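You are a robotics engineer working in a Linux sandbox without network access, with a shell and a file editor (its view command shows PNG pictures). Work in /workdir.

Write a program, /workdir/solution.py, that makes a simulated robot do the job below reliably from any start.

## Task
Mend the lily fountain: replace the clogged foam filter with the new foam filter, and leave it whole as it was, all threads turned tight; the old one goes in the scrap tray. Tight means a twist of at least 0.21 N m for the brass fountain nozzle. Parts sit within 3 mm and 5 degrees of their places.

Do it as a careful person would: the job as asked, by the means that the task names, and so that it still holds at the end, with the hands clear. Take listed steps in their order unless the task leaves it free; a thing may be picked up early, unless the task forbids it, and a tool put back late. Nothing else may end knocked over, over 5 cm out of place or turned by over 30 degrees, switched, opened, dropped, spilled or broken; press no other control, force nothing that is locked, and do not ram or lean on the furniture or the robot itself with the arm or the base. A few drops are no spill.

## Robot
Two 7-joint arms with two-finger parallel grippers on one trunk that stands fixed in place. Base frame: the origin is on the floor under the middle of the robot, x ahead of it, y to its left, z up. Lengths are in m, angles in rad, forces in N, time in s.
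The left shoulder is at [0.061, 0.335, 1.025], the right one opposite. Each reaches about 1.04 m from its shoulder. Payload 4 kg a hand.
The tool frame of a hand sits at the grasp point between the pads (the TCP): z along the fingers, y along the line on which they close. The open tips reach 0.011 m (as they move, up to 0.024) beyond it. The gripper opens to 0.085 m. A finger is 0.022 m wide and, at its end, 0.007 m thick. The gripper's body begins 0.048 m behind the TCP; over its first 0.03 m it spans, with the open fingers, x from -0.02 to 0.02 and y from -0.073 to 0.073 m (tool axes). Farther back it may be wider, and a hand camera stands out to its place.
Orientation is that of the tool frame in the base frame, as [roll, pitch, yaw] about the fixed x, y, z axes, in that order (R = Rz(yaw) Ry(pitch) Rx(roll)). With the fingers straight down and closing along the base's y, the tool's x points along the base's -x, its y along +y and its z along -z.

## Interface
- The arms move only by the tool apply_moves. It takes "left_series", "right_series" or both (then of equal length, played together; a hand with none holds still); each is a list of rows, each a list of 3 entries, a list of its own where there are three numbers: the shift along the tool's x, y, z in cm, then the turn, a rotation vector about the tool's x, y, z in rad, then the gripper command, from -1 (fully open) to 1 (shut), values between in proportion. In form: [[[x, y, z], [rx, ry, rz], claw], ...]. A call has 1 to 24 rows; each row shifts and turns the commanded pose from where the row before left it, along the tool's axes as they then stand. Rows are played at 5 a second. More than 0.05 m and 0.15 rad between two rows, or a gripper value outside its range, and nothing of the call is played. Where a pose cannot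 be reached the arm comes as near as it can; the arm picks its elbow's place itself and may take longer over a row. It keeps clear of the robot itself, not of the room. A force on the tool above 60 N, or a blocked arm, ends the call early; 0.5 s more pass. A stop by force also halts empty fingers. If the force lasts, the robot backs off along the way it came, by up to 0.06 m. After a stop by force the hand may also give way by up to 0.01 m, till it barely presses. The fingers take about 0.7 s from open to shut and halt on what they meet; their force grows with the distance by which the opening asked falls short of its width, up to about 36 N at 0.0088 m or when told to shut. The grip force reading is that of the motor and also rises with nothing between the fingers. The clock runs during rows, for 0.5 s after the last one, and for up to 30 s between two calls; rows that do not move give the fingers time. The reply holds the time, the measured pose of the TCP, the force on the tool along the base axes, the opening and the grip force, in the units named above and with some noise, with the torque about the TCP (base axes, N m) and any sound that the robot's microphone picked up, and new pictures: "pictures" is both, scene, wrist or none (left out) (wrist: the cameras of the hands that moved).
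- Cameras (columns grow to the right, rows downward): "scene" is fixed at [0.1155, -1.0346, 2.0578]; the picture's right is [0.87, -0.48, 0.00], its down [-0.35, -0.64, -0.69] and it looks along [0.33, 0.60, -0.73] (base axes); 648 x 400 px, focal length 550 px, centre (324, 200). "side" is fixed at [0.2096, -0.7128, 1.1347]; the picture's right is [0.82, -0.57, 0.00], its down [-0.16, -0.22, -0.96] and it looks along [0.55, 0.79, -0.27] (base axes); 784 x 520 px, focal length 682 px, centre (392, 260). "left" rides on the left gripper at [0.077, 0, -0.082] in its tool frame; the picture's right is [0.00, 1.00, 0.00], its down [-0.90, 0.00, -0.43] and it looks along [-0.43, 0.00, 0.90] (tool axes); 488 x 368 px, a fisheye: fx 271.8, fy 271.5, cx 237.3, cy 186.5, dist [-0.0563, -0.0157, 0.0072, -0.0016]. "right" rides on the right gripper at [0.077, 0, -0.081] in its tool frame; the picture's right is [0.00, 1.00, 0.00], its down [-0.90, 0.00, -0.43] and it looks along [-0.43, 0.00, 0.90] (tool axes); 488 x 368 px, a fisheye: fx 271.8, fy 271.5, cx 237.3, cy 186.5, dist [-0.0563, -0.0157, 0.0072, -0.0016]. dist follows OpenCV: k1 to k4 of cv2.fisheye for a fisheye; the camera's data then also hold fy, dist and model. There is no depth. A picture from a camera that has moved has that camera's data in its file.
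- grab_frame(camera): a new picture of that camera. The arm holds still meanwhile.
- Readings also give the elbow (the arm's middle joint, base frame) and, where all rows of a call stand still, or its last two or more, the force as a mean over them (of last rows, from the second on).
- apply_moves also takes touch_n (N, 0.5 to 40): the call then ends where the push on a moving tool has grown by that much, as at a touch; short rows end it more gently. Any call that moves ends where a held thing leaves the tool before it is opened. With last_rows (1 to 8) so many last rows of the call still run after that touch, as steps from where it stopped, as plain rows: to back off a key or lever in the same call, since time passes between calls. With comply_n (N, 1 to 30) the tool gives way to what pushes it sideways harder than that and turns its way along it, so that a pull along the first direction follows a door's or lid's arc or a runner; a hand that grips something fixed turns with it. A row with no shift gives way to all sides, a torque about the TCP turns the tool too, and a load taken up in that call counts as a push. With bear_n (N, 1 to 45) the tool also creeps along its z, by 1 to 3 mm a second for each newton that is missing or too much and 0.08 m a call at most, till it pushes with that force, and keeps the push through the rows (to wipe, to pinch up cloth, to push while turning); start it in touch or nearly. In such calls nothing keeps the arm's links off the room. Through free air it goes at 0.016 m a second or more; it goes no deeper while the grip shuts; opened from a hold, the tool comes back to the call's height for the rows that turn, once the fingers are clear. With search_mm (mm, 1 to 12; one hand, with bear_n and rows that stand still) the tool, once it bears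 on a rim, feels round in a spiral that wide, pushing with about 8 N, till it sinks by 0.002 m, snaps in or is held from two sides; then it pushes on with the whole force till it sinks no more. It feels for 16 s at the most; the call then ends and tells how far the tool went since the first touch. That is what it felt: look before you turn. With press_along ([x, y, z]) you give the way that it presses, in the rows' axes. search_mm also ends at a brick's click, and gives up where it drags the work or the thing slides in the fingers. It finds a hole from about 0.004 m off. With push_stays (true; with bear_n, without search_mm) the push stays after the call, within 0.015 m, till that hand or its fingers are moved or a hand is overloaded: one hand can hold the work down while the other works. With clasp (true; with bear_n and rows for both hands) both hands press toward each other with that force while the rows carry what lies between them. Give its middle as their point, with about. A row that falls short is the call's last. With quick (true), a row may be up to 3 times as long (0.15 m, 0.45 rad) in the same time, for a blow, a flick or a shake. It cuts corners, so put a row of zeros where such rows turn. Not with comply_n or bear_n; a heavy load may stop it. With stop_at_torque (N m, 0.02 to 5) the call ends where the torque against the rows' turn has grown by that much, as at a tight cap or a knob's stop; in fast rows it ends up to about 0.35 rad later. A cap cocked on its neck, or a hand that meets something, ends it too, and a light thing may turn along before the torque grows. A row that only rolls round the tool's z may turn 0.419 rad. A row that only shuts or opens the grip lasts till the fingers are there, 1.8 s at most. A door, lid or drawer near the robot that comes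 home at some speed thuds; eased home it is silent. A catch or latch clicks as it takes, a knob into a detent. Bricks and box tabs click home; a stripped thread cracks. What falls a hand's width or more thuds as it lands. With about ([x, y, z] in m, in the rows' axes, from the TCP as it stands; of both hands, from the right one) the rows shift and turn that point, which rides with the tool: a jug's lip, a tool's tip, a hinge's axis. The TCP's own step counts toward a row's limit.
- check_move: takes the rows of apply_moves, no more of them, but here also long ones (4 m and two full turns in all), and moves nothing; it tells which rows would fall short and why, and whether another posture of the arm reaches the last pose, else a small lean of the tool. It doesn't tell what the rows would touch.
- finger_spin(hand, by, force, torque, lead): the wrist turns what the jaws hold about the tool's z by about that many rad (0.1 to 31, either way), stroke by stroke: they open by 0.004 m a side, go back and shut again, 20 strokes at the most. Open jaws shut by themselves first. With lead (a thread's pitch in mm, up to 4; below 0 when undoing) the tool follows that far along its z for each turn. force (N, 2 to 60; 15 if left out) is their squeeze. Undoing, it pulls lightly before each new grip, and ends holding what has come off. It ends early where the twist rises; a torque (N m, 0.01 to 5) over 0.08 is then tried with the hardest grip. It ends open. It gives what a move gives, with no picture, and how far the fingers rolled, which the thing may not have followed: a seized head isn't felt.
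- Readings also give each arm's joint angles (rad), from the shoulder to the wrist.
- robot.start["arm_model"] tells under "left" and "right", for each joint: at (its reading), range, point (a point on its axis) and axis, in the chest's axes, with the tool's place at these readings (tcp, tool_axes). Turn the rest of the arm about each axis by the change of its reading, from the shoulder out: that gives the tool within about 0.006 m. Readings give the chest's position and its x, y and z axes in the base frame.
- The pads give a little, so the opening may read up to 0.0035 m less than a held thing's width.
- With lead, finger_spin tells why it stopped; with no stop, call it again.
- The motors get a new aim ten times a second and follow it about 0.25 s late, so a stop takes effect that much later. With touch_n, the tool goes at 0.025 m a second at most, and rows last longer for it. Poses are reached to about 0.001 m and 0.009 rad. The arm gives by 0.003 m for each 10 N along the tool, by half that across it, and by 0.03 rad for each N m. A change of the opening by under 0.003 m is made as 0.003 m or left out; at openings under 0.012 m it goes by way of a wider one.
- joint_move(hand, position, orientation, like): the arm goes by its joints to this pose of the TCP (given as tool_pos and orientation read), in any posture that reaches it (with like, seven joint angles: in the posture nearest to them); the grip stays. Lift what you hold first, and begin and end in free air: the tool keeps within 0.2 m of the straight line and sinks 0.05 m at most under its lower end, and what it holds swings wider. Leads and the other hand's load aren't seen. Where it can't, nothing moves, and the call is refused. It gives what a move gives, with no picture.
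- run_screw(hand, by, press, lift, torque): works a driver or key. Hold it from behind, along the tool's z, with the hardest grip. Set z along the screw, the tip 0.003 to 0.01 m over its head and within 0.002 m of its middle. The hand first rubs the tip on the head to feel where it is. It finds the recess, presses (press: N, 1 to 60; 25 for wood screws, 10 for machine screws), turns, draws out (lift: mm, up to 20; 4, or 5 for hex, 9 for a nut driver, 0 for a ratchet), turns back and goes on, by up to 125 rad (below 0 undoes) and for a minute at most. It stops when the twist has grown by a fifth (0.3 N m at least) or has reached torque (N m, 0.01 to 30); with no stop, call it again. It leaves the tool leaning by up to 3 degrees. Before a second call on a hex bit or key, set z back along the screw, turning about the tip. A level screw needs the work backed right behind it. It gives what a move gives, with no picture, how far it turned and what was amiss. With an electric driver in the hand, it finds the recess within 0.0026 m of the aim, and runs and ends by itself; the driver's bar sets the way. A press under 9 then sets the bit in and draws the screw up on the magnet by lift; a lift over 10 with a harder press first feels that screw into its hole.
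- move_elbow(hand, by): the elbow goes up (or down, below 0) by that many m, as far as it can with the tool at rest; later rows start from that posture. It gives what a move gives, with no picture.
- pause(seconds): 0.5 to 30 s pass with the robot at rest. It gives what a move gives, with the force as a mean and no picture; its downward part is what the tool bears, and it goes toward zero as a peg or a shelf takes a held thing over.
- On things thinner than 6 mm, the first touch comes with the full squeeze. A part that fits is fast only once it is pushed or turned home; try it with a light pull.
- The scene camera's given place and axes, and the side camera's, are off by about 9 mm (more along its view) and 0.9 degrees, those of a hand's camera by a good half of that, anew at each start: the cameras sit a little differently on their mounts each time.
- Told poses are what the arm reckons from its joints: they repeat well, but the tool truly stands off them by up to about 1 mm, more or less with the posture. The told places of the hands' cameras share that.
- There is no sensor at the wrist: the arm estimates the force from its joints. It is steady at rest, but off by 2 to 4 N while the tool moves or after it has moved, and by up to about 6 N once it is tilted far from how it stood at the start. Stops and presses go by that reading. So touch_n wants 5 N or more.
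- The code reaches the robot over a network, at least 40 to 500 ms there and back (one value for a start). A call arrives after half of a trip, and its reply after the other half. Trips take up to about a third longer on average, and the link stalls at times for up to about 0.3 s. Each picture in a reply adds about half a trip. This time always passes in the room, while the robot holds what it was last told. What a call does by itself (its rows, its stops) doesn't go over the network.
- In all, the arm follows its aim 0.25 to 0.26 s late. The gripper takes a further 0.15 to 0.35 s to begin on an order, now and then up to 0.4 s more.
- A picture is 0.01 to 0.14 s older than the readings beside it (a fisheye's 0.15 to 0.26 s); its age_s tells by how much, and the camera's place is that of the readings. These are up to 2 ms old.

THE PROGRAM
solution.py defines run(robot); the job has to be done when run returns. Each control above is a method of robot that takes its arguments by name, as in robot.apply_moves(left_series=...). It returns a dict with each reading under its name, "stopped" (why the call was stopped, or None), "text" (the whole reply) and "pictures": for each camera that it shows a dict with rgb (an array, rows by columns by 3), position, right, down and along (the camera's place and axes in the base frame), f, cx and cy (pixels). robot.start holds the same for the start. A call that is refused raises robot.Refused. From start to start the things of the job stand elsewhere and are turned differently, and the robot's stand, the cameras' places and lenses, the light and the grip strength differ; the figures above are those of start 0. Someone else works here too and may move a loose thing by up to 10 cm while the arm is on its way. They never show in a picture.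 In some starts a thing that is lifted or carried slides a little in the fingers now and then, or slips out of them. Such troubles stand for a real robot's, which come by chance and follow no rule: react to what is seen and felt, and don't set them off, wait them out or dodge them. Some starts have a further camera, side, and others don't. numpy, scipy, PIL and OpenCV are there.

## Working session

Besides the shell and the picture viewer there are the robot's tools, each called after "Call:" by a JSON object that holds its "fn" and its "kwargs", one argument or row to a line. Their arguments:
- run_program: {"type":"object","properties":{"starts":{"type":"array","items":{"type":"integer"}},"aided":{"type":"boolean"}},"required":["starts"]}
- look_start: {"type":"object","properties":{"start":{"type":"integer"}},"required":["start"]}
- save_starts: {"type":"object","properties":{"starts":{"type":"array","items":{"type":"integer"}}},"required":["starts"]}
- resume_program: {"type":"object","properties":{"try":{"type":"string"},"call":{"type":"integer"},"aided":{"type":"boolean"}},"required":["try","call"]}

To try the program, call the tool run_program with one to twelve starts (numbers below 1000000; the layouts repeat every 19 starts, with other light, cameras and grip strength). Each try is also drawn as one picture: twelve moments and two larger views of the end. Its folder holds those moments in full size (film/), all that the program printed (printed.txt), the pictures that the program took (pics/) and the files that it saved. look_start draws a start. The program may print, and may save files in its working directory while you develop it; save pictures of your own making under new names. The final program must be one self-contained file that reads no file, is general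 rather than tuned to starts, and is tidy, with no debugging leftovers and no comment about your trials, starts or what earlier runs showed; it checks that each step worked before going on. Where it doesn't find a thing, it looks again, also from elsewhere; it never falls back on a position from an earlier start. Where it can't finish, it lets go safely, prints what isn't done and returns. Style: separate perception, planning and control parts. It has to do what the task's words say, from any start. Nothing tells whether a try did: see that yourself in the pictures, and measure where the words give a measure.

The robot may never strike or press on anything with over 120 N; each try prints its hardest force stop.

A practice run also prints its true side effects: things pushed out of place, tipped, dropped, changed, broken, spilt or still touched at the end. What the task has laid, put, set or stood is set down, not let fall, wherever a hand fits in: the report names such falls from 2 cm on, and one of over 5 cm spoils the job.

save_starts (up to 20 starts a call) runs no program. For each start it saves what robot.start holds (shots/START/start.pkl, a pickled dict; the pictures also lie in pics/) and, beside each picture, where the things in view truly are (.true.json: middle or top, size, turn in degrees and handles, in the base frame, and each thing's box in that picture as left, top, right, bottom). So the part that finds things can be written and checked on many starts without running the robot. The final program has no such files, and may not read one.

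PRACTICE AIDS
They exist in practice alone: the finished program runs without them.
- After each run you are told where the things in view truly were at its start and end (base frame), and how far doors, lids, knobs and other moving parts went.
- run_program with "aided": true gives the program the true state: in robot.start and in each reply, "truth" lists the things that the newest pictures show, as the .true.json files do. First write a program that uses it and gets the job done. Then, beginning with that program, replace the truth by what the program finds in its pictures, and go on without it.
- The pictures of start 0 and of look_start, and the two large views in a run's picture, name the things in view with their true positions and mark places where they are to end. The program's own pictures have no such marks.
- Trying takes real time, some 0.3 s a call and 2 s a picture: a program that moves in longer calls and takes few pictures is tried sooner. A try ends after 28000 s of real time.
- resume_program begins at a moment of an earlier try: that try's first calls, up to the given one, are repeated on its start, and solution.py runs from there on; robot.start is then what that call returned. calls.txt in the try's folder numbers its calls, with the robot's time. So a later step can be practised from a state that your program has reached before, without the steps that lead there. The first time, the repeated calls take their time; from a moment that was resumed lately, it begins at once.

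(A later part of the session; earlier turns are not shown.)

View /tmp/m_scene_0.png

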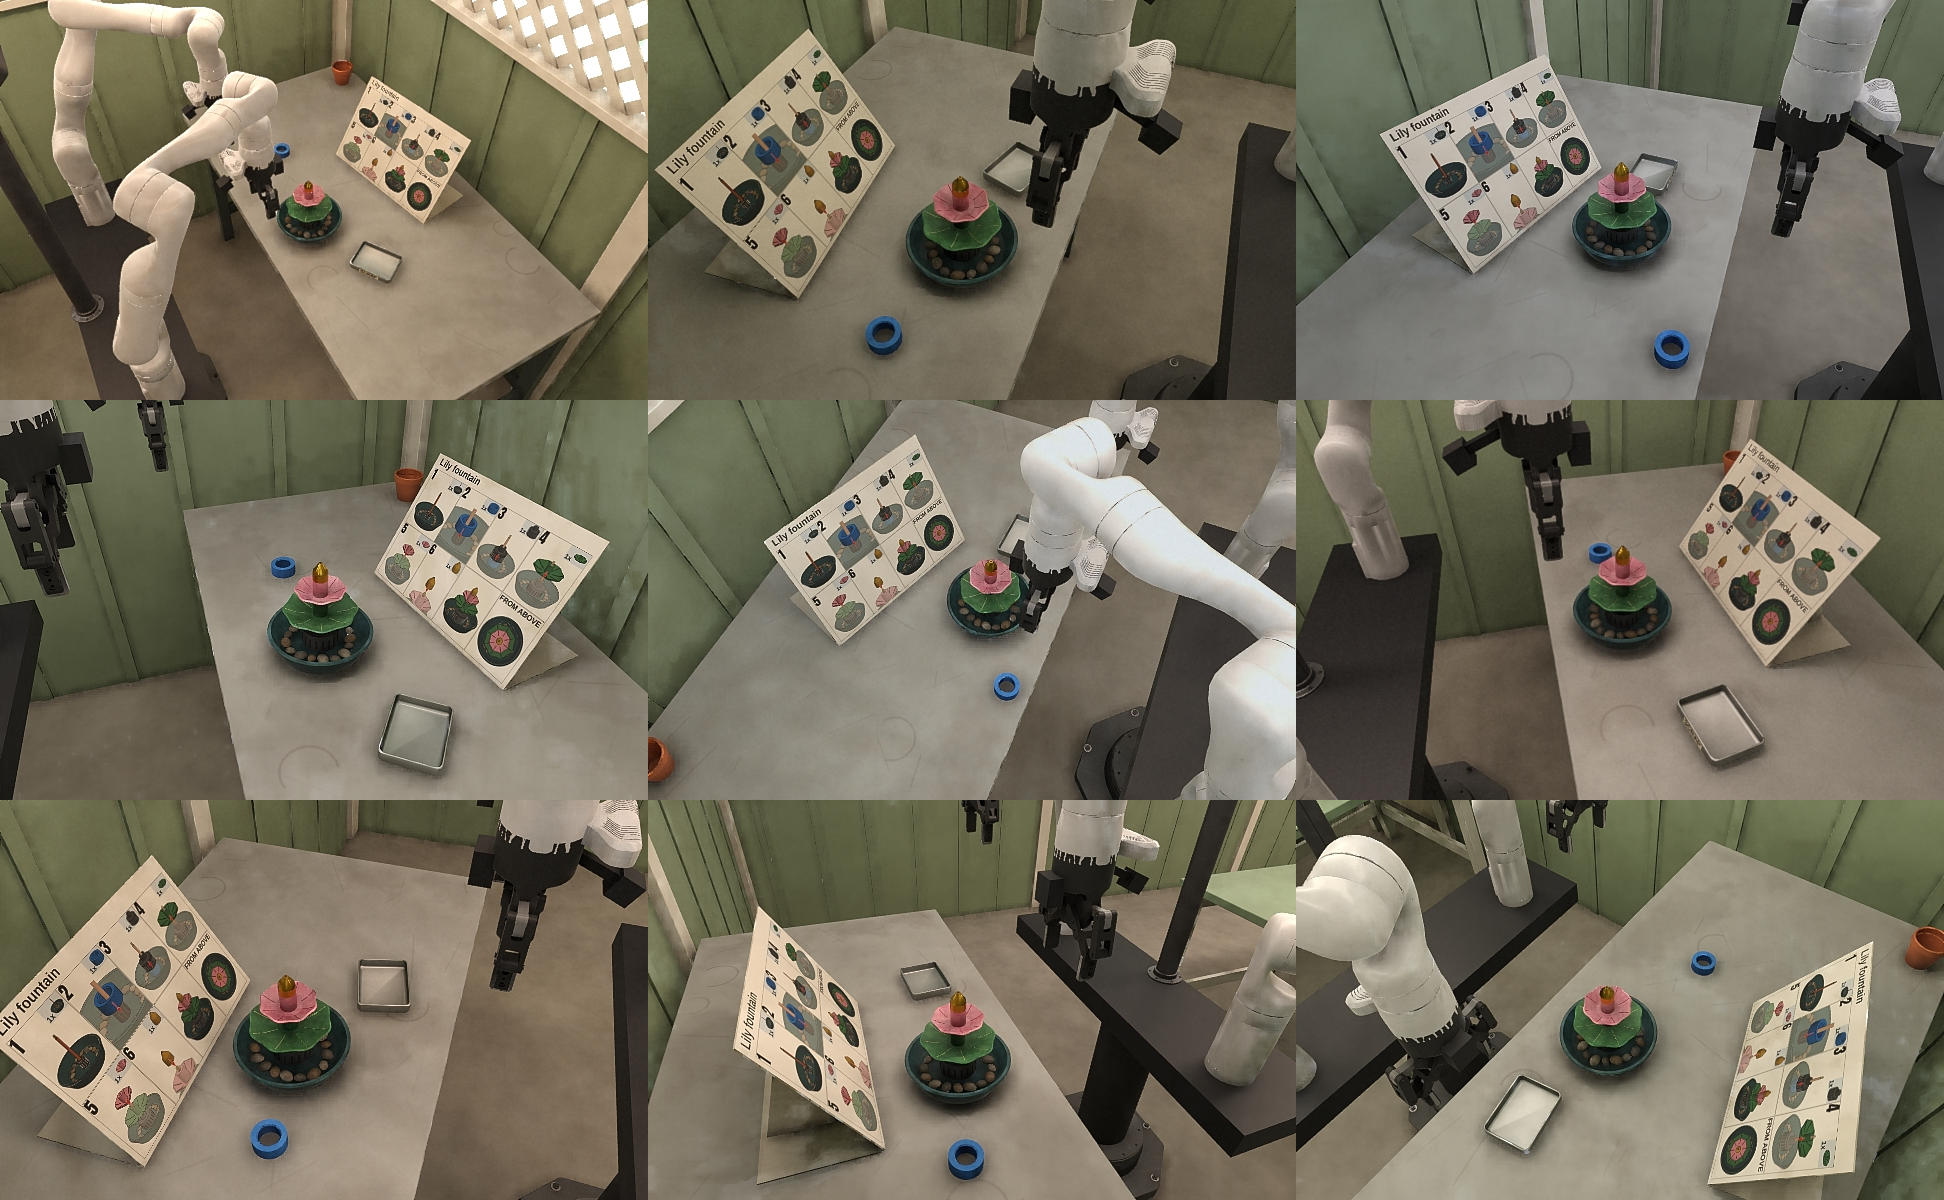

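View /tmp/m_side_0.png

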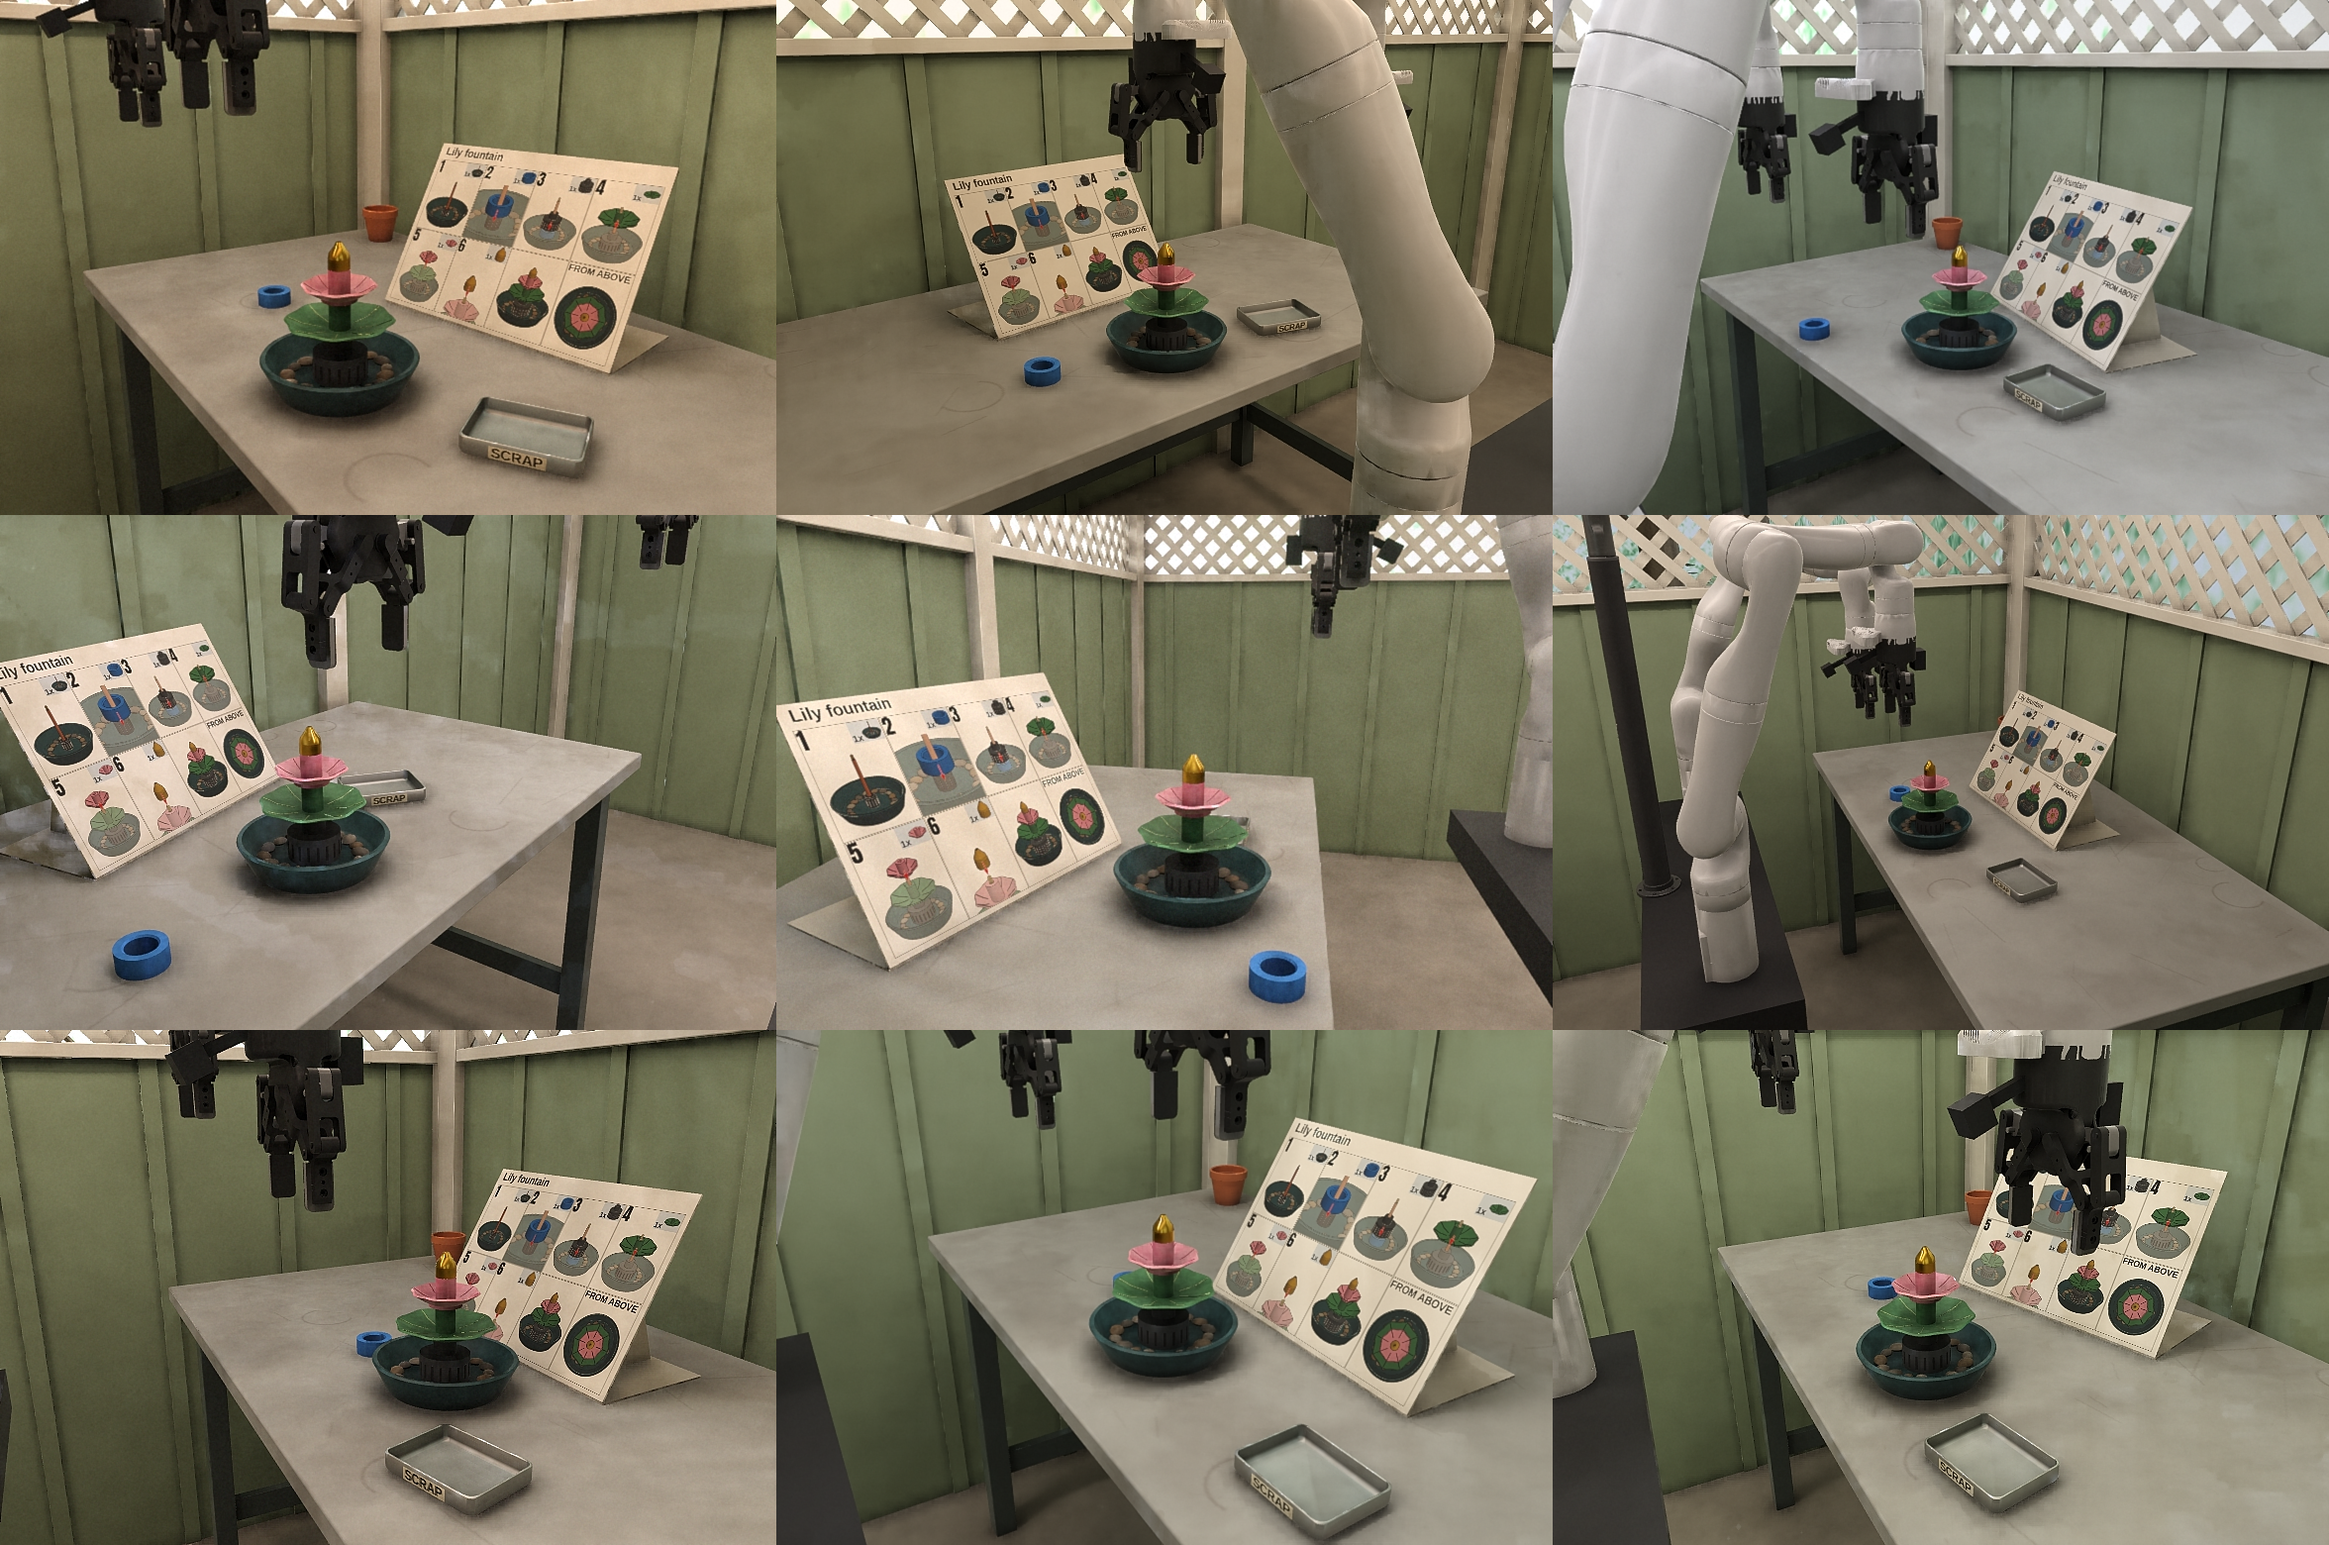

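```bash
cd /workdir; python3 -c "
from PIL import Image
import pickle
s=pickle.load(open('shots/4/start.pkl','rb'))
im=Image.fromarray(s['pictures']['side']['rgb'])
im.crop((0,150,520,470)).resize((1820,1120),Image.LANCZOS).save('/tmp/a.png')
s=pickle.load(open('shots/7/start.pkl','rb'))
im=Image.fromarray(s['pictures']['side']['rgb'])
im.crop((300,80,784,400)).resize((1936,1280),Image.LANCZOS).save('/tmp/b.png')
"
```

```text
(no output)
```

View /tmp/a.png

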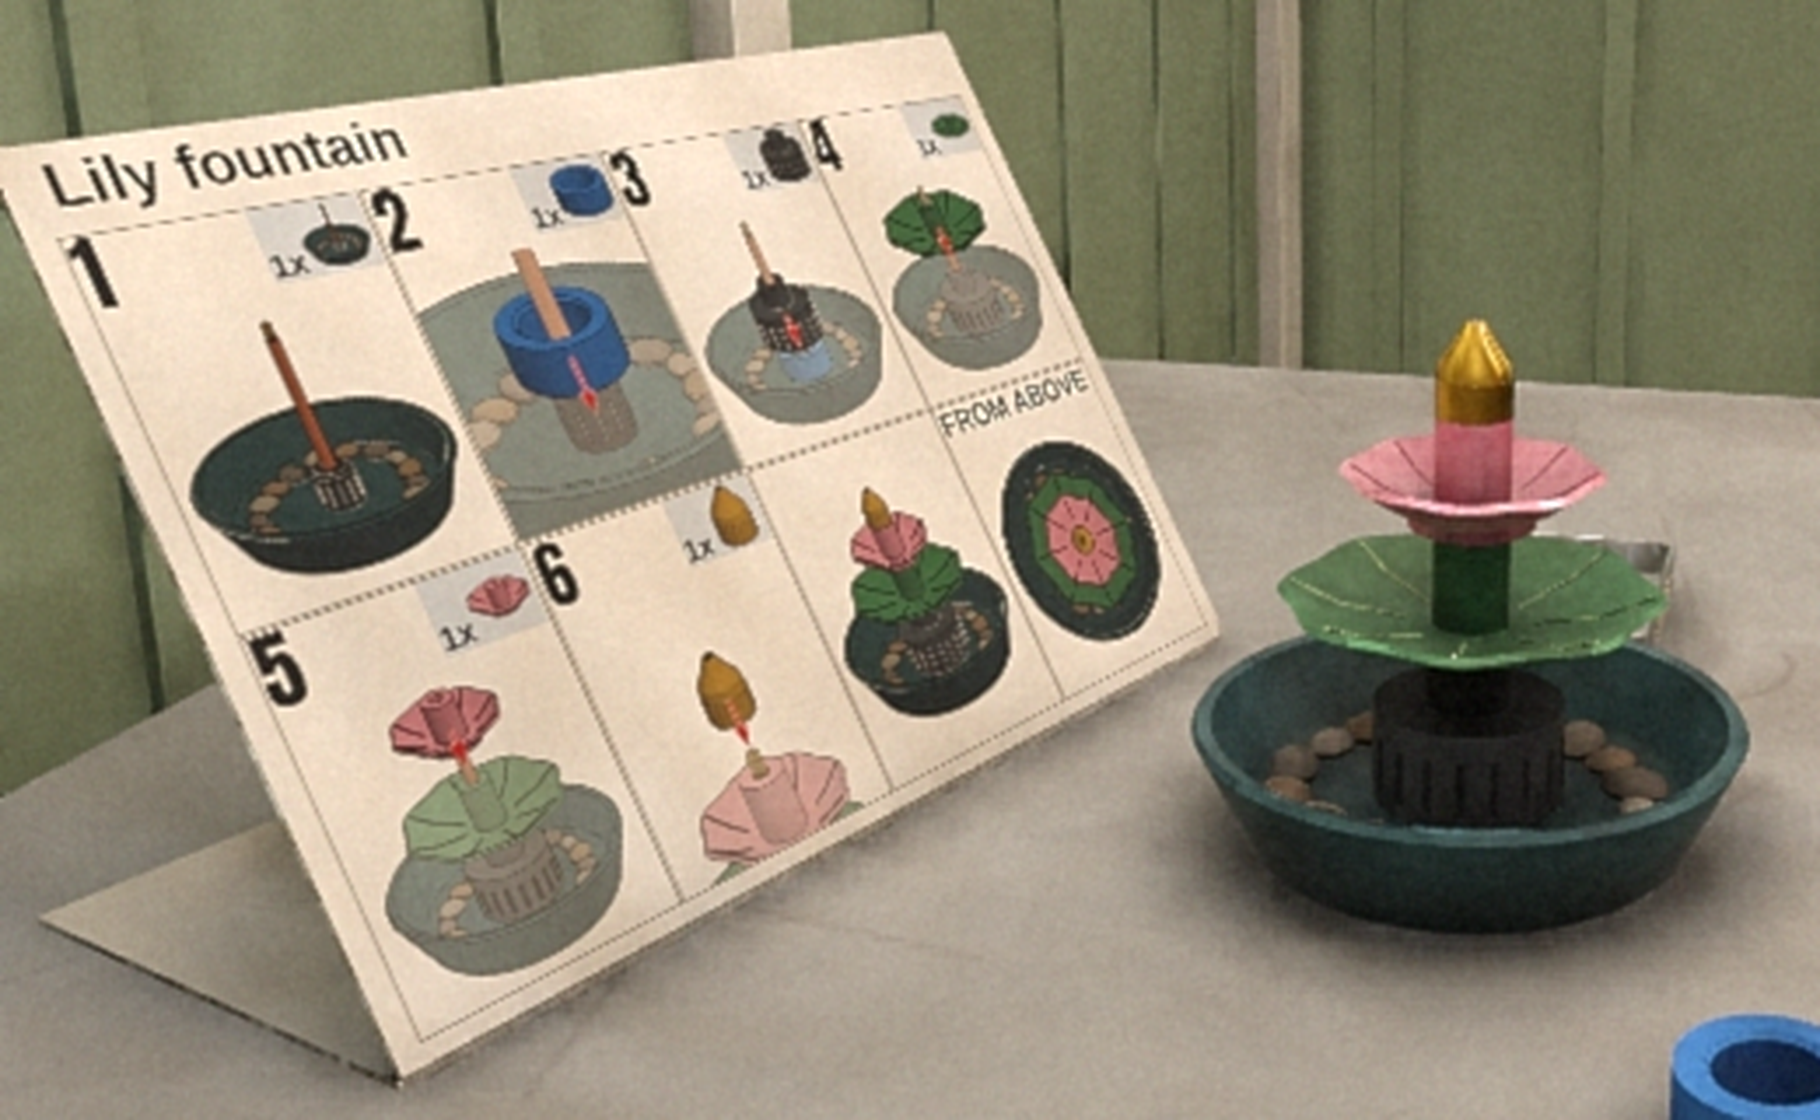

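```bash
mkdir -p /workdir/dev; cd /workdir; cat > dev/base.py <<'EOF'
import numpy as np, cv2, math, time, pickle, os
from scipy.spatial.transform import Rotation as Rot

def Rz(a): return Rot.from_euler('z',a).as_matrix()
def Ry(a): return Rot.from_euler('y',a).as_matrix()
DOWN=np.diag([-1.,1.,-1.])
def hand_R(yaw,tilt=0.,flip=False):
    R=Rz(yaw)@Ry(-tilt)@DOWN
    return R@Rz(math.pi) if flip else R

class Bot:
    def __init__(s,robot):
        s.r=robot; s.last=robot.start; s.claw={'left':-1.,'right':-1.}; s.n=0; s.log=[]
        s.truth={}
        s.take(robot.start)
    def take(s,rep):
        s.last=rep
        for t in rep.get('truth',[]) or []:
            s.truth[t['name']]=t
        return rep
    def pose(s,h):
        return np.array(s.last[h+'_tool_pos']),Rot.from_euler('xyz',s.last[h+'_orientation']).as_matrix()
    def rows(s,h,p1,R1=None,step=0.03,astep=0.12,claw=None):
        p0,R0=s.pose(h)
        if R1 is None: R1=R0
        rv=Rot.from_matrix(R0.T@R1).as_rotvec()
        n=max(1,int(math.ceil(max(np.linalg.norm(p1-p0)/step,np.linalg.norm(rv)/astep))))
        out=[];R=R0
        c=s.claw[h] if claw is None else claw
        for i in range(n):
            out.append([list(map(float,R.T@(p1-p0)/n*100)),list(map(float,rv/n)),c])
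            R=R@Rot.from_rotvec(rv/n).as_matrix()
        return out
    def play(s,h,rows,**kw):
        for i in range(0,len(rows),24):
            rep=s.take(s.r.apply_moves(**{h+'_series':rows[i:i+24]},**kw))
            if rep['stopped']: break
        return rep
    def move(s,h,p1,R1=None,step=0.03,astep=0.12,**kw):
        p1=np.array(p1,float)
        rep=s.play(h,s.rows(h,p1,R1,step,astep),**kw)
        p,R=s.pose(h)
        print('move',h,np.round(p1,4),'err',np.round((p-p1)*1000,1),'ang',None if R1 is None else round(np.degrees(Rot.from_matrix(R.T@R1).magnitude()),2),'F',rep[h+'_contact_force'],'w',rep[h+'_gripper_width'],rep[h+'_grip_force'],'stop',rep['stopped'],'q',rep[h+'_joint angles'])
        return rep
    def grip(s,h,w,n=1):
        s.claw[h]=float(np.clip(1-2*w/0.085,-1,1))
        rep=s.play(h,[[[0,0,0],[0,0,0],s.claw[h]]]*n)
        print('grip',h,w,'w',rep[h+'_gripper_width'],'f',rep[h+'_grip_force'],'F',rep[h+'_contact_force'],'T',rep[h+'_torque'],rep['stopped'])
        return rep
    def snap(s,cam,name=None):
        rep=s.r.grab_frame(camera=cam)
        if 'left_tool_pos' in rep: s.take(rep)
        pic=rep['pictures'][cam]
        s.n+=1
        pickle.dump(dict(pic=pic,rep={k:v for k,v in s.last.items() if k!='pictures'},truth=rep.get('truth')),open(f'snap_{name or s.n}_{cam}.pkl','wb'))
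        return pic
EOF
cat > dev/e1.py <<'EOF'
def run(robot):
    b=Bot(robot)
    print(os.getcwd(), robot.start.keys()); print(robot.start['truth'])
    c=np.array(b.truth['fountain basin']['centre'][:2])
    r=robot.grab_frame(camera='left'); print(r.keys()); print(r['text'])
    b.move('right',[0.35,-0.35,1.15],hand_R(0))
    b.move('left',[c[0],c[1],1.02],hand_R(0)); print(b.last['text'])
    b.snap('left','above'); b.snap('side','above')
    b.move('left',[c[0],c[1],0.97],hand_R(0))
    b.snap('left','above2'); b.snap('side','above2')
    b.move('left',[c[0],c[1],0.97],hand_R(-1.0))
    b.snap('left','above3'); b.snap('side','above3')
    b.move('left',[c[0],c[1],0.97],hand_R(-0.6))
    b.snap('left','above4'); b.snap('side','above4')
    b.move('left',[c[0]-0.02,c[1]+0.0,0.98],hand_R(0,0.5))
    b.snap('left','tilt'); b.snap('side','tilt')
    b.move('left',[c[0]+0.08,c[1]+0.0,1.0],hand_R(0,0.3))
    b.snap('left','leaf'); 
    b.move('left',[c[0],c[1],1.0],hand_R(0))
    b.move('left',[c[0],c[1],0.916],hand_R(0),step=0.01)
    b.snap('left','atn'); b.snap('side','atn')
    b.grip('left',0.02)
    b.snap('left','atn2')
    r=b.take(robot.finger_spin(hand='left',by=-3,force=30,lead=-1.5,torque=0.6)); print(r['text'])
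    b.snap('left','atn3'); b.snap('side','atn3')
    print(b.truth)
EOF
cat dev/base.py dev/e1.py > solution.py
```

```text
(no output)
```

Call:
{"fn": "run_program", "kwargs": {
  "starts": [0],
  "aided": true
}}

```text
start 0: the program ran to its end; ended at 38 s after 28 calls; force stops 0; side effects: none; picture: runs/002_start0/film.png
truly, at the start (base frame, m): fountain basin middle [0.623, -0.029, 0.826], turned -83.0 degrees; new foam filter middle [0.694, 0.31, 0.752], turned -90.0 degrees; pump cover middle [0.623, -0.029, 0.785], turned -83.0 degrees; large lily dish middle [0.623, -0.029, 0.836], turned -83.0 degrees; small lily dish middle [0.623, -0.029, 0.879], turned -83.0 degrees; brass fountain nozzle middle [0.623, -0.029, 0.916], turned -83.0 degrees; scrap top [0.722, -0.259, 0.744], turned -58.0 degrees
truly, at the end (base frame, m): fountain basin middle [0.623, -0.029, 0.826], turned -83.0 degrees; new foam filter middle [0.694, 0.31, 0.752], turned -90.0 degrees; pump cover middle [0.623, -0.029, 0.785], turned -83.0 degrees; large lily dish middle [0.623, -0.029, 0.836], turned -83.0 degrees; small lily dish middle [0.623, -0.029, 0.879], turned -9.0 degrees; brass fountain nozzle middle [0.623, -0.029, 0.916], turned 10.0 degrees; scrap top [0.722, -0.259, 0.744], turned -58.0 degrees; scrap tray middle [0.722, -0.259, 0.751], turned -58.0 degrees; lily fountain leaflet middle [0.99, 0.02, 0.873], turned -79.0 degrees
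ft [ 0.623 -0.029  0.916] err [-0.5 -0.4 -1.2] ang 0.37 F [-0.4, 0.2, -0.4] w 0.0853 0.0 stop None q [0.316, 1.318, -1.676, 0.616, 1.506, 1.841, 2.189]
grip left 0.02 w 0.0275 f 28.3 F [-4.0, 2.6, 0.5] T [0.14, -0.1, 0.07] None
time_s: 37.5
left_tool_pos: [0.626, -0.0289, 0.9161]
left_orientation: [3.138, -0.002, -0.138]
left_contact_force: [-1.0, -1.0, -0.2]
left_mean force: [-1.07, -0.87, -0.17]
left_torque: [0.18, -0.37, 0.09]
left_gripper_width: 0.0416
left_grip_force: 0.1
left_joint angles: [0.311, 1.237, -1.375, 0.613, 1.218, 1.731, -0.78]
left_elbow: [0.44, 0.2188, 1.1691]
right_tool_pos: [0.3499, -0.3499, 1.15]
right_orientation: [-3.142, 0.001, -3.141]
right_contact_force: [1.0, -0.2, 2.0]
right_mean force: [0.91, -0.27, 2.0]
right_torque: [0.06, 0.16, 0.08]
right_gripper_width: 0.0853
right_grip_force: 0.0
right_joint angles: [-1.628, 0.213, -1.813, 1.555, 0.208, 1.635, 2.964]
right_elbow: [0.042, -0.4122, 1.437]
chest position: [0.0, -0.0001, 1.0249]
chest axes: [[1.0, 0.0, 0.0], [0.0, 1.0, 0.0], [0.0, 0.0, 1.0]]
fingers rolled: -3.002
strokes: 2
{'fountain basin': {'name': 'fountain basin', 'centre': [0.623, -0.029, 0.826], 'size': [0.202, 0.202, 0.171], 'yaw': -83.0, 'tilt': 0, 'foot_top_z': [0.74, 0.911]}, 'new foam filter': {'name': 'new foam filter', 'centre': [0.694, 0.31, 0.752], 'size': [0.056, 0.056, 0.024], 'yaw': -90.0, 'tilt': 0, 'foot_top_z': [0.74, 0.764]}, 'pump cover': {'name': 'pump cover', 'centre': [0.623, -0.029, 0.785], 'size': [0.07, 0.07, 0.058], 'yaw': -83.0, 'tilt': 0, 'foot_top_z': [0.756, 0.814]}, 'large lily dish': {'name': 'large lily dish', 'centre': [0.623, -0.029, 0.836], 'size': [0.136, 0.136, 0.045], 'yaw': -83.0, 'tilt': 0, 'foot_top_z': [0.814, 0.859]}, 'small lily dish': {'name': 'small lily dish', 'centre': [0.623, -0.029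, 0.879], 'size': [0.092, 0.092, 0.04], 'yaw': -9.0, 'tilt': 0, 'foot_top_z': [0.859, 0.899]}, 'brass fountain nozzle': {'name': 'brass fountain nozzle', 'centre': [0.623, -0.029, 0.916], 'size': [0.028, 0.028, 0.034], 'yaw': 10.0, 'tilt': 0, 'foot_top_z': [0.899, 0.933]}, 'scrap': {'name': 'scrap', 'top': [0.722, -0.259, 0.744], 'size': [0.124, 0.094], 'yaw': -58.0}, 'scrap tray': {'name': 'scrap tray', 'centre': [0.722, -0.259, 0.751], 'size': [0.13, 0.1, 0.022], 'yaw': -58.0, 'tilt': 0, 'foot_top_z': [0.74, 0.762]}, 'lily fountain leaflet': {'name': 'lily fountain leaflet', 'centre': [0.99, 0.02, 0.873], 'size': [0.42, 0.193, 0.265], 'yaw': -79.0, 'tilt': 0, 'foot_top_z': [0.74, 1.005]}}
```

```bash
cd /workdir; ls runs runs/002_start0 runs/002_start0/*/; cut -c1-400 runs/002_start0/printed.txt | head -60; cat runs/002_start0/calls.txt | cut -c1-200
```

```text
runs:
002_start0

runs/002_start0:
calls.txt
film
film.png
pics
printed.txt
snap_above2_left.pkl
snap_above2_side.pkl
snap_above3_left.pkl
snap_above3_side.pkl
snap_above4_left.pkl
snap_above4_side.pkl
snap_above_left.pkl
snap_above_side.pkl
snap_atn2_left.pkl
snap_atn3_left.pkl
snap_atn3_side.pkl
snap_atn_left.pkl
snap_atn_side.pkl
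snap_leaf_left.pkl
snap_tilt_left.pkl
snap_tilt_side.pkl
solution.py

runs/002_start0/film/:
00_0s.png
01_6s.png
02_6s.png
03_11s.png
04_11s.png
05_17s.png
06_17s.png
07_24s.png
08_24s.png
09_37s.png
10_37s.png
11_38s.png

runs/002_start0/pics/:
000_left.json
000_left.png
000_right.json
000_right.png
000_scene.json
000_scene.png
000_side.json
000_side.png
001_left.json
001_left.png
005_left.json
005_left.png
006_side.json
006_side.png
008_left.json
008_left.png
009_side.json
009_side.png
012_left.json
012_left.png
013_side.json
013_side.png
015_left.json
015_left.png
016_side.json
016_side.png
018_left.json
018_left.png
019_side.json
019_side.png
022_left.json
022_left.png
025_left.json
025_left.png
026_side.json
026_side.png
029_left.json
029_left.png
032_left.json
032_left.png
033_side.json
033_side.png
/workdir/runs/002_start0 dict_keys(['stopped', 'text', 'time_s', 'left_tool_pos', 'left_orientation', 'left_contact_force', 'left_torque', 'left_gripper_width', 'left_grip_force', 'left_joint angles', 'left_elbow', 'right_tool_pos', 'right_orientation', 'right_contact_force', 'right_torque', 'right_gripper_width', 'right_grip_force', 'right_joint angles', 'right_elbow', 'chest position', 'chest ax
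[{'name': 'fountain basin', 'centre': [0.623, -0.029, 0.826], 'size': [0.202, 0.202, 0.171], 'yaw': -83.0, 'tilt': 0, 'foot_top_z': [0.74, 0.911]}, {'name': 'new foam filter', 'centre': [0.694, 0.31, 0.752], 'size': [0.056, 0.056, 0.024], 'yaw': -90.0, 'tilt': 0, 'foot_top_z': [0.74, 0.764]}, {'name': 'pump cover', 'centre': [0.623, -0.029, 0.785], 'size': [0.07, 0.07, 0.058], 'yaw': -83.0, 'tilt'
dict_keys(['stopped', 'text', 'taken', 'truth', 'pictures'])
taken
move right [ 0.35 -0.35  1.15] err [-0.1 -0.1  0.1] ang 0.27 F [0.9, -1.4, 0.8] w 0.0853 0.0 stop None q [-1.634, 0.216, -1.82, 1.557, 0.208, 1.634, 2.964]
move left [ 0.623 -0.029  1.02 ] err [-1.2 -0.5  0.2] ang 0.03 F [-0.6, 1.6, 0.3] w 0.0853 0.2 stop None q [0.546, 1.103, -0.412, 0.117, 0.393, 1.93, 2.545]
time_s: 5.7
left_tool_pos: [0.6218, -0.0295, 1.0202]
left_orientation: [-3.142, 0.0, -3.142]
left_contact_force: [-0.6, 1.6, 0.3]
left_torque: [-0.27, -0.06, -0.02]
left_gripper_width: 0.0853
left_grip_force: 0.2
left_joint angles: [0.546, 1.103, -0.412, 0.117, 0.393, 1.93, 2.545]
left_elbow: [0.383, 0.1401, 1.2168]
right_tool_pos: [0.3498, -0.3499, 1.15]
right_orientation: [-3.142, 0.001, -3.141]
right_contact_force: [1.3, -0.3, 1.5]
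right_torque: [0.18, 0.18, -0.06]
right_gripper_width: 0.0853
right_grip_force: 0.1
right_joint angles: [-1.628, 0.213, -1.815, 1.555, 0.206, 1.635, 2.964]
right_elbow: [0.042, -0.4122, 1.437]
left joints allow a turn about the tool's z of: [0.524, -5.585]
chest position: [0.0, -0.0001, 1.0249]
chest axes: [[1.0, 0.0, 0.0], [0.0, 1.0, 0.0], [0.0, 0.0, 1.0]]
move left [ 0.623 -0.029  0.97 ] err [ 0.8 -0.3  0.1] ang 0.03 F [-0.4, -1.3, -0.3] w 0.0853 0.0 stop None q [0.48, 1.035, -0.433, 0.457, 0.372, 1.684, 2.473]
move left [ 0.623 -0.029  0.97 ] err [-1.   0.2 -0.6] ang 11.6 F [0.0, -0.4, -1.5] w 0.0853 0.2 stop None q [0.384, 1.269, -1.82, 0.464, 1.655, 1.953, 3.067]
move left [ 0.623 -0.029  0.97 ] err [ 0.4  0.8 -0.1] ang 0.54 F [-1.0, -1.2, -0.3] w 0.0853 0.0 stop None q [0.377, 1.265, -1.805, 0.476, 1.635, 1.943, 2.861]
move left [ 0.603 -0.029  0.98 ] err [ 0.3 -0.6  1.2] ang 0.27 F [-0.7, -0.4, 0.3] w 0.0853 0.1 stop None q [0.162, 1.178, -1.658, 1.314, 1.714, 1.7, 1.698]
move left [ 0.703 -0.029  1.   ] err [-0.6  0.3 -1.5] ang 0.47 F [-1.6, -0.5, -0.8] w 0.0853 0.0 stop None q [0.379, 1.201, -1.607, 0.469, 1.66, 1.726, 2.316]
move left [ 0.623 -0.029  1.   ] err [-0.1 -0.4  0.4] ang 0.3 F [-0.3, -0.5, 0.8] w 0.0853 0.0 stop None q [0.442, 1.189, -1.627, 0.314, 1.503, 1.946, 2.363]
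move left [ 0.623 -0.029  0.916] err [-0.5 -0.4 -1.2] ang 0.37 F [-0.4, 0.2, -0.4] w 0.0853 0.0 stop None q [0.316, 1.318, -1.676, 0.616, 1.506, 1.841, 2.189]
grip left 0.02 w 0.0275 f 28.3 F [-4.0, 2.6, 0.5] T [0.14, -0.1, 0.07] None
time_s: 37.5
left_tool_pos: [0.626, -0.0289, 0.9161]
left_orientation: [3.138, -0.002, -0.138]
left_contact_force: [-1.0, -1.0, -0.2]
left_mean force: [-1.07, -0.87, -0.17]
left_torque: [0.18, -0.37, 0.09]
left_gripper_width: 0.0416
left_grip_force: 0.1
left_joint angles: [0.311, 1.237, -1.375, 0.613, 1.218, 1.731, -0.78]
left_elbow: [0.44, 0.2188, 1.1691]
right_tool_pos: [0.3499, -0.3499, 1.15]
right_orientation: [-3.142, 0.001, -3.141]
right_contact_force: [1.0, -0.2, 2.0]
right_mean force: [0.91, -0.27, 2.0]
right_torque: [0.06, 0.16, 0.08]
right_gripper_width: 0.0853
right_grip_force: 0.0
right_joint angles: [-1.628, 0.213, -1.813, 1.555, 0.208, 1.635, 2.964]
right_elbow: [0.042, -0.4122, 1.437]
chest position: [0.0, -0.0001, 1.0249]
chest axes: [[1.0, 0.0, 0.0], [0.0, 1.0, 0.0], [0.0, 0.0, 1.0]]
fingers rolled: -3.002
strokes: 2
{'fountain basin': {'name': 'fountain basin', 'centre': [0.623, -0.029, 0.826], 'size': [0.202, 0.202, 0.171], 'yaw': -83.0, 'tilt': 0, 'foot_top_z': [0.74, 0.911]}, 'new foam filter': {'name': 'new foam filter', 'centre': [0.694, 0.31, 0.752], 'size': [0.056, 0.056, 0.024], 'yaw': -90.0, 'tilt': 0, 'foot_top_z': [0.74, 0.764]}, 'pump cover': {'name': 'pump cover', 'centre': [0.623, -0.029, 0.785]
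1 0.1 s grab_frame
2 3.0 s apply_moves
3 5.7 s apply_moves
4 5.8 s grab_frame
5 6.0 s grab_frame
6 7.5 s apply_moves
7 7.6 s grab_frame
8 7.8 s grab_frame
9 11.4 s apply_moves
10 11.5 s grab_frame
11 11.7 s grab_frame
12 12.8 s apply_moves
13 13.0 s grab_frame
14 13.2 s grab_frame
15 15.3 s apply_moves
16 15.4 s grab_frame
17 15.7 s grab_frame
18 17.4 s apply_moves
19 17.5 s grab_frame
20 19.1 s apply_moves
21 21.6 s apply_moves
22 21.7 s grab_frame
23 21.9 s grab_frame
24 23.6 s apply_moves
25 23.7 s grab_frame
26 37.5 s finger_spin
27 37.6 s grab_frame
28 37.8 s grab_frame
```

View /workdir/runs/002_start0/film.png

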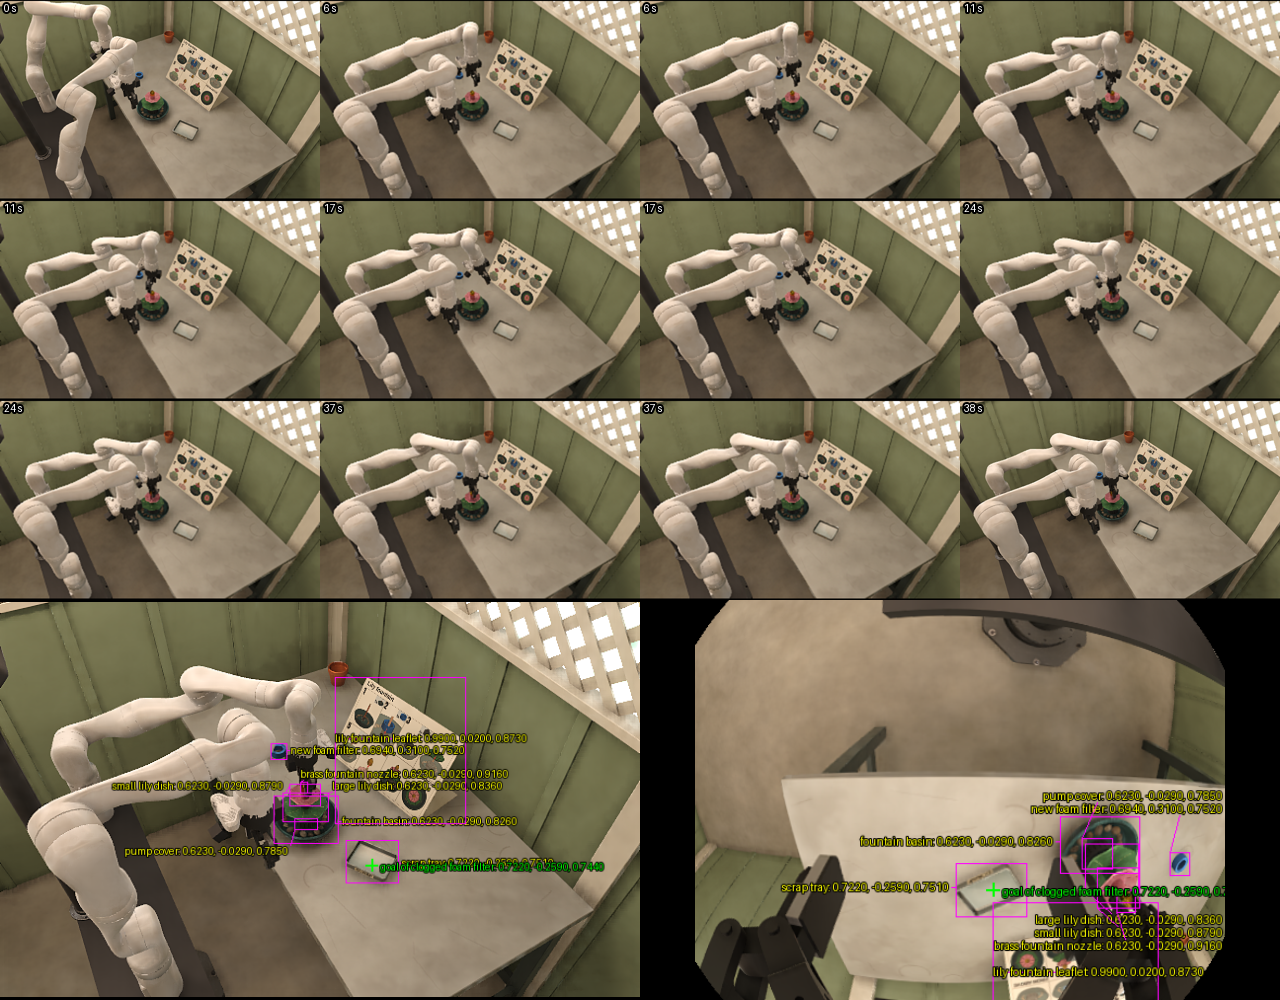

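```bash
cd /workdir; cat > dev/mont.py <<'EOF'
import sys
from PIL import Image, ImageDraw
def mont(files,out,cols=3,scale=1.0,crop=None):
    ims=[Image.open(f).convert('RGB') for f in files]
    if crop: ims=[i.crop(crop) for i in ims]
    ims=[i.resize((int(i.width*scale),int(i.height*scale)),Image.LANCZOS) for i in ims]
    w=max(i.width for i in ims);h=max(i.height for i in ims)
    M=Image.new('RGB',(w*min(cols,len(ims)),h*((len(ims)+cols-1)//cols)))
    for j,(im,f) in enumerate(zip(ims,files)):
        ImageDraw.Draw(im).text((3,3),f.split('/')[-1],fill=(255,255,0)); M.paste(im,((j%cols)*w,(j//cols)*h))
    M.save(out)
if __name__=='__main__':
    import argparse
    a=argparse.ArgumentParser();a.add_argument('f',nargs='+');a.add_argument('-o',default='/tmp/a.png');a.add_argument('-c',type=int,default=3);a.add_argument('-s',type=float,default=1);a.add_argument('--crop',type=int,nargs=4)
    a=a.parse_args();mont(a.f,a.o,a.c,a.s,a.crop)
EOF
P=runs/002_start0/pics; python3 dev/mont.py $P/0{05,08,18,22,25,32}_left.png -s 1.25; python3 dev/mont.py $P/0{06,13,19,26}_side.png -o /tmp/b.png -c 4 -s 1.3 --crop 180 0 500 430
```

```text
(no output)
```

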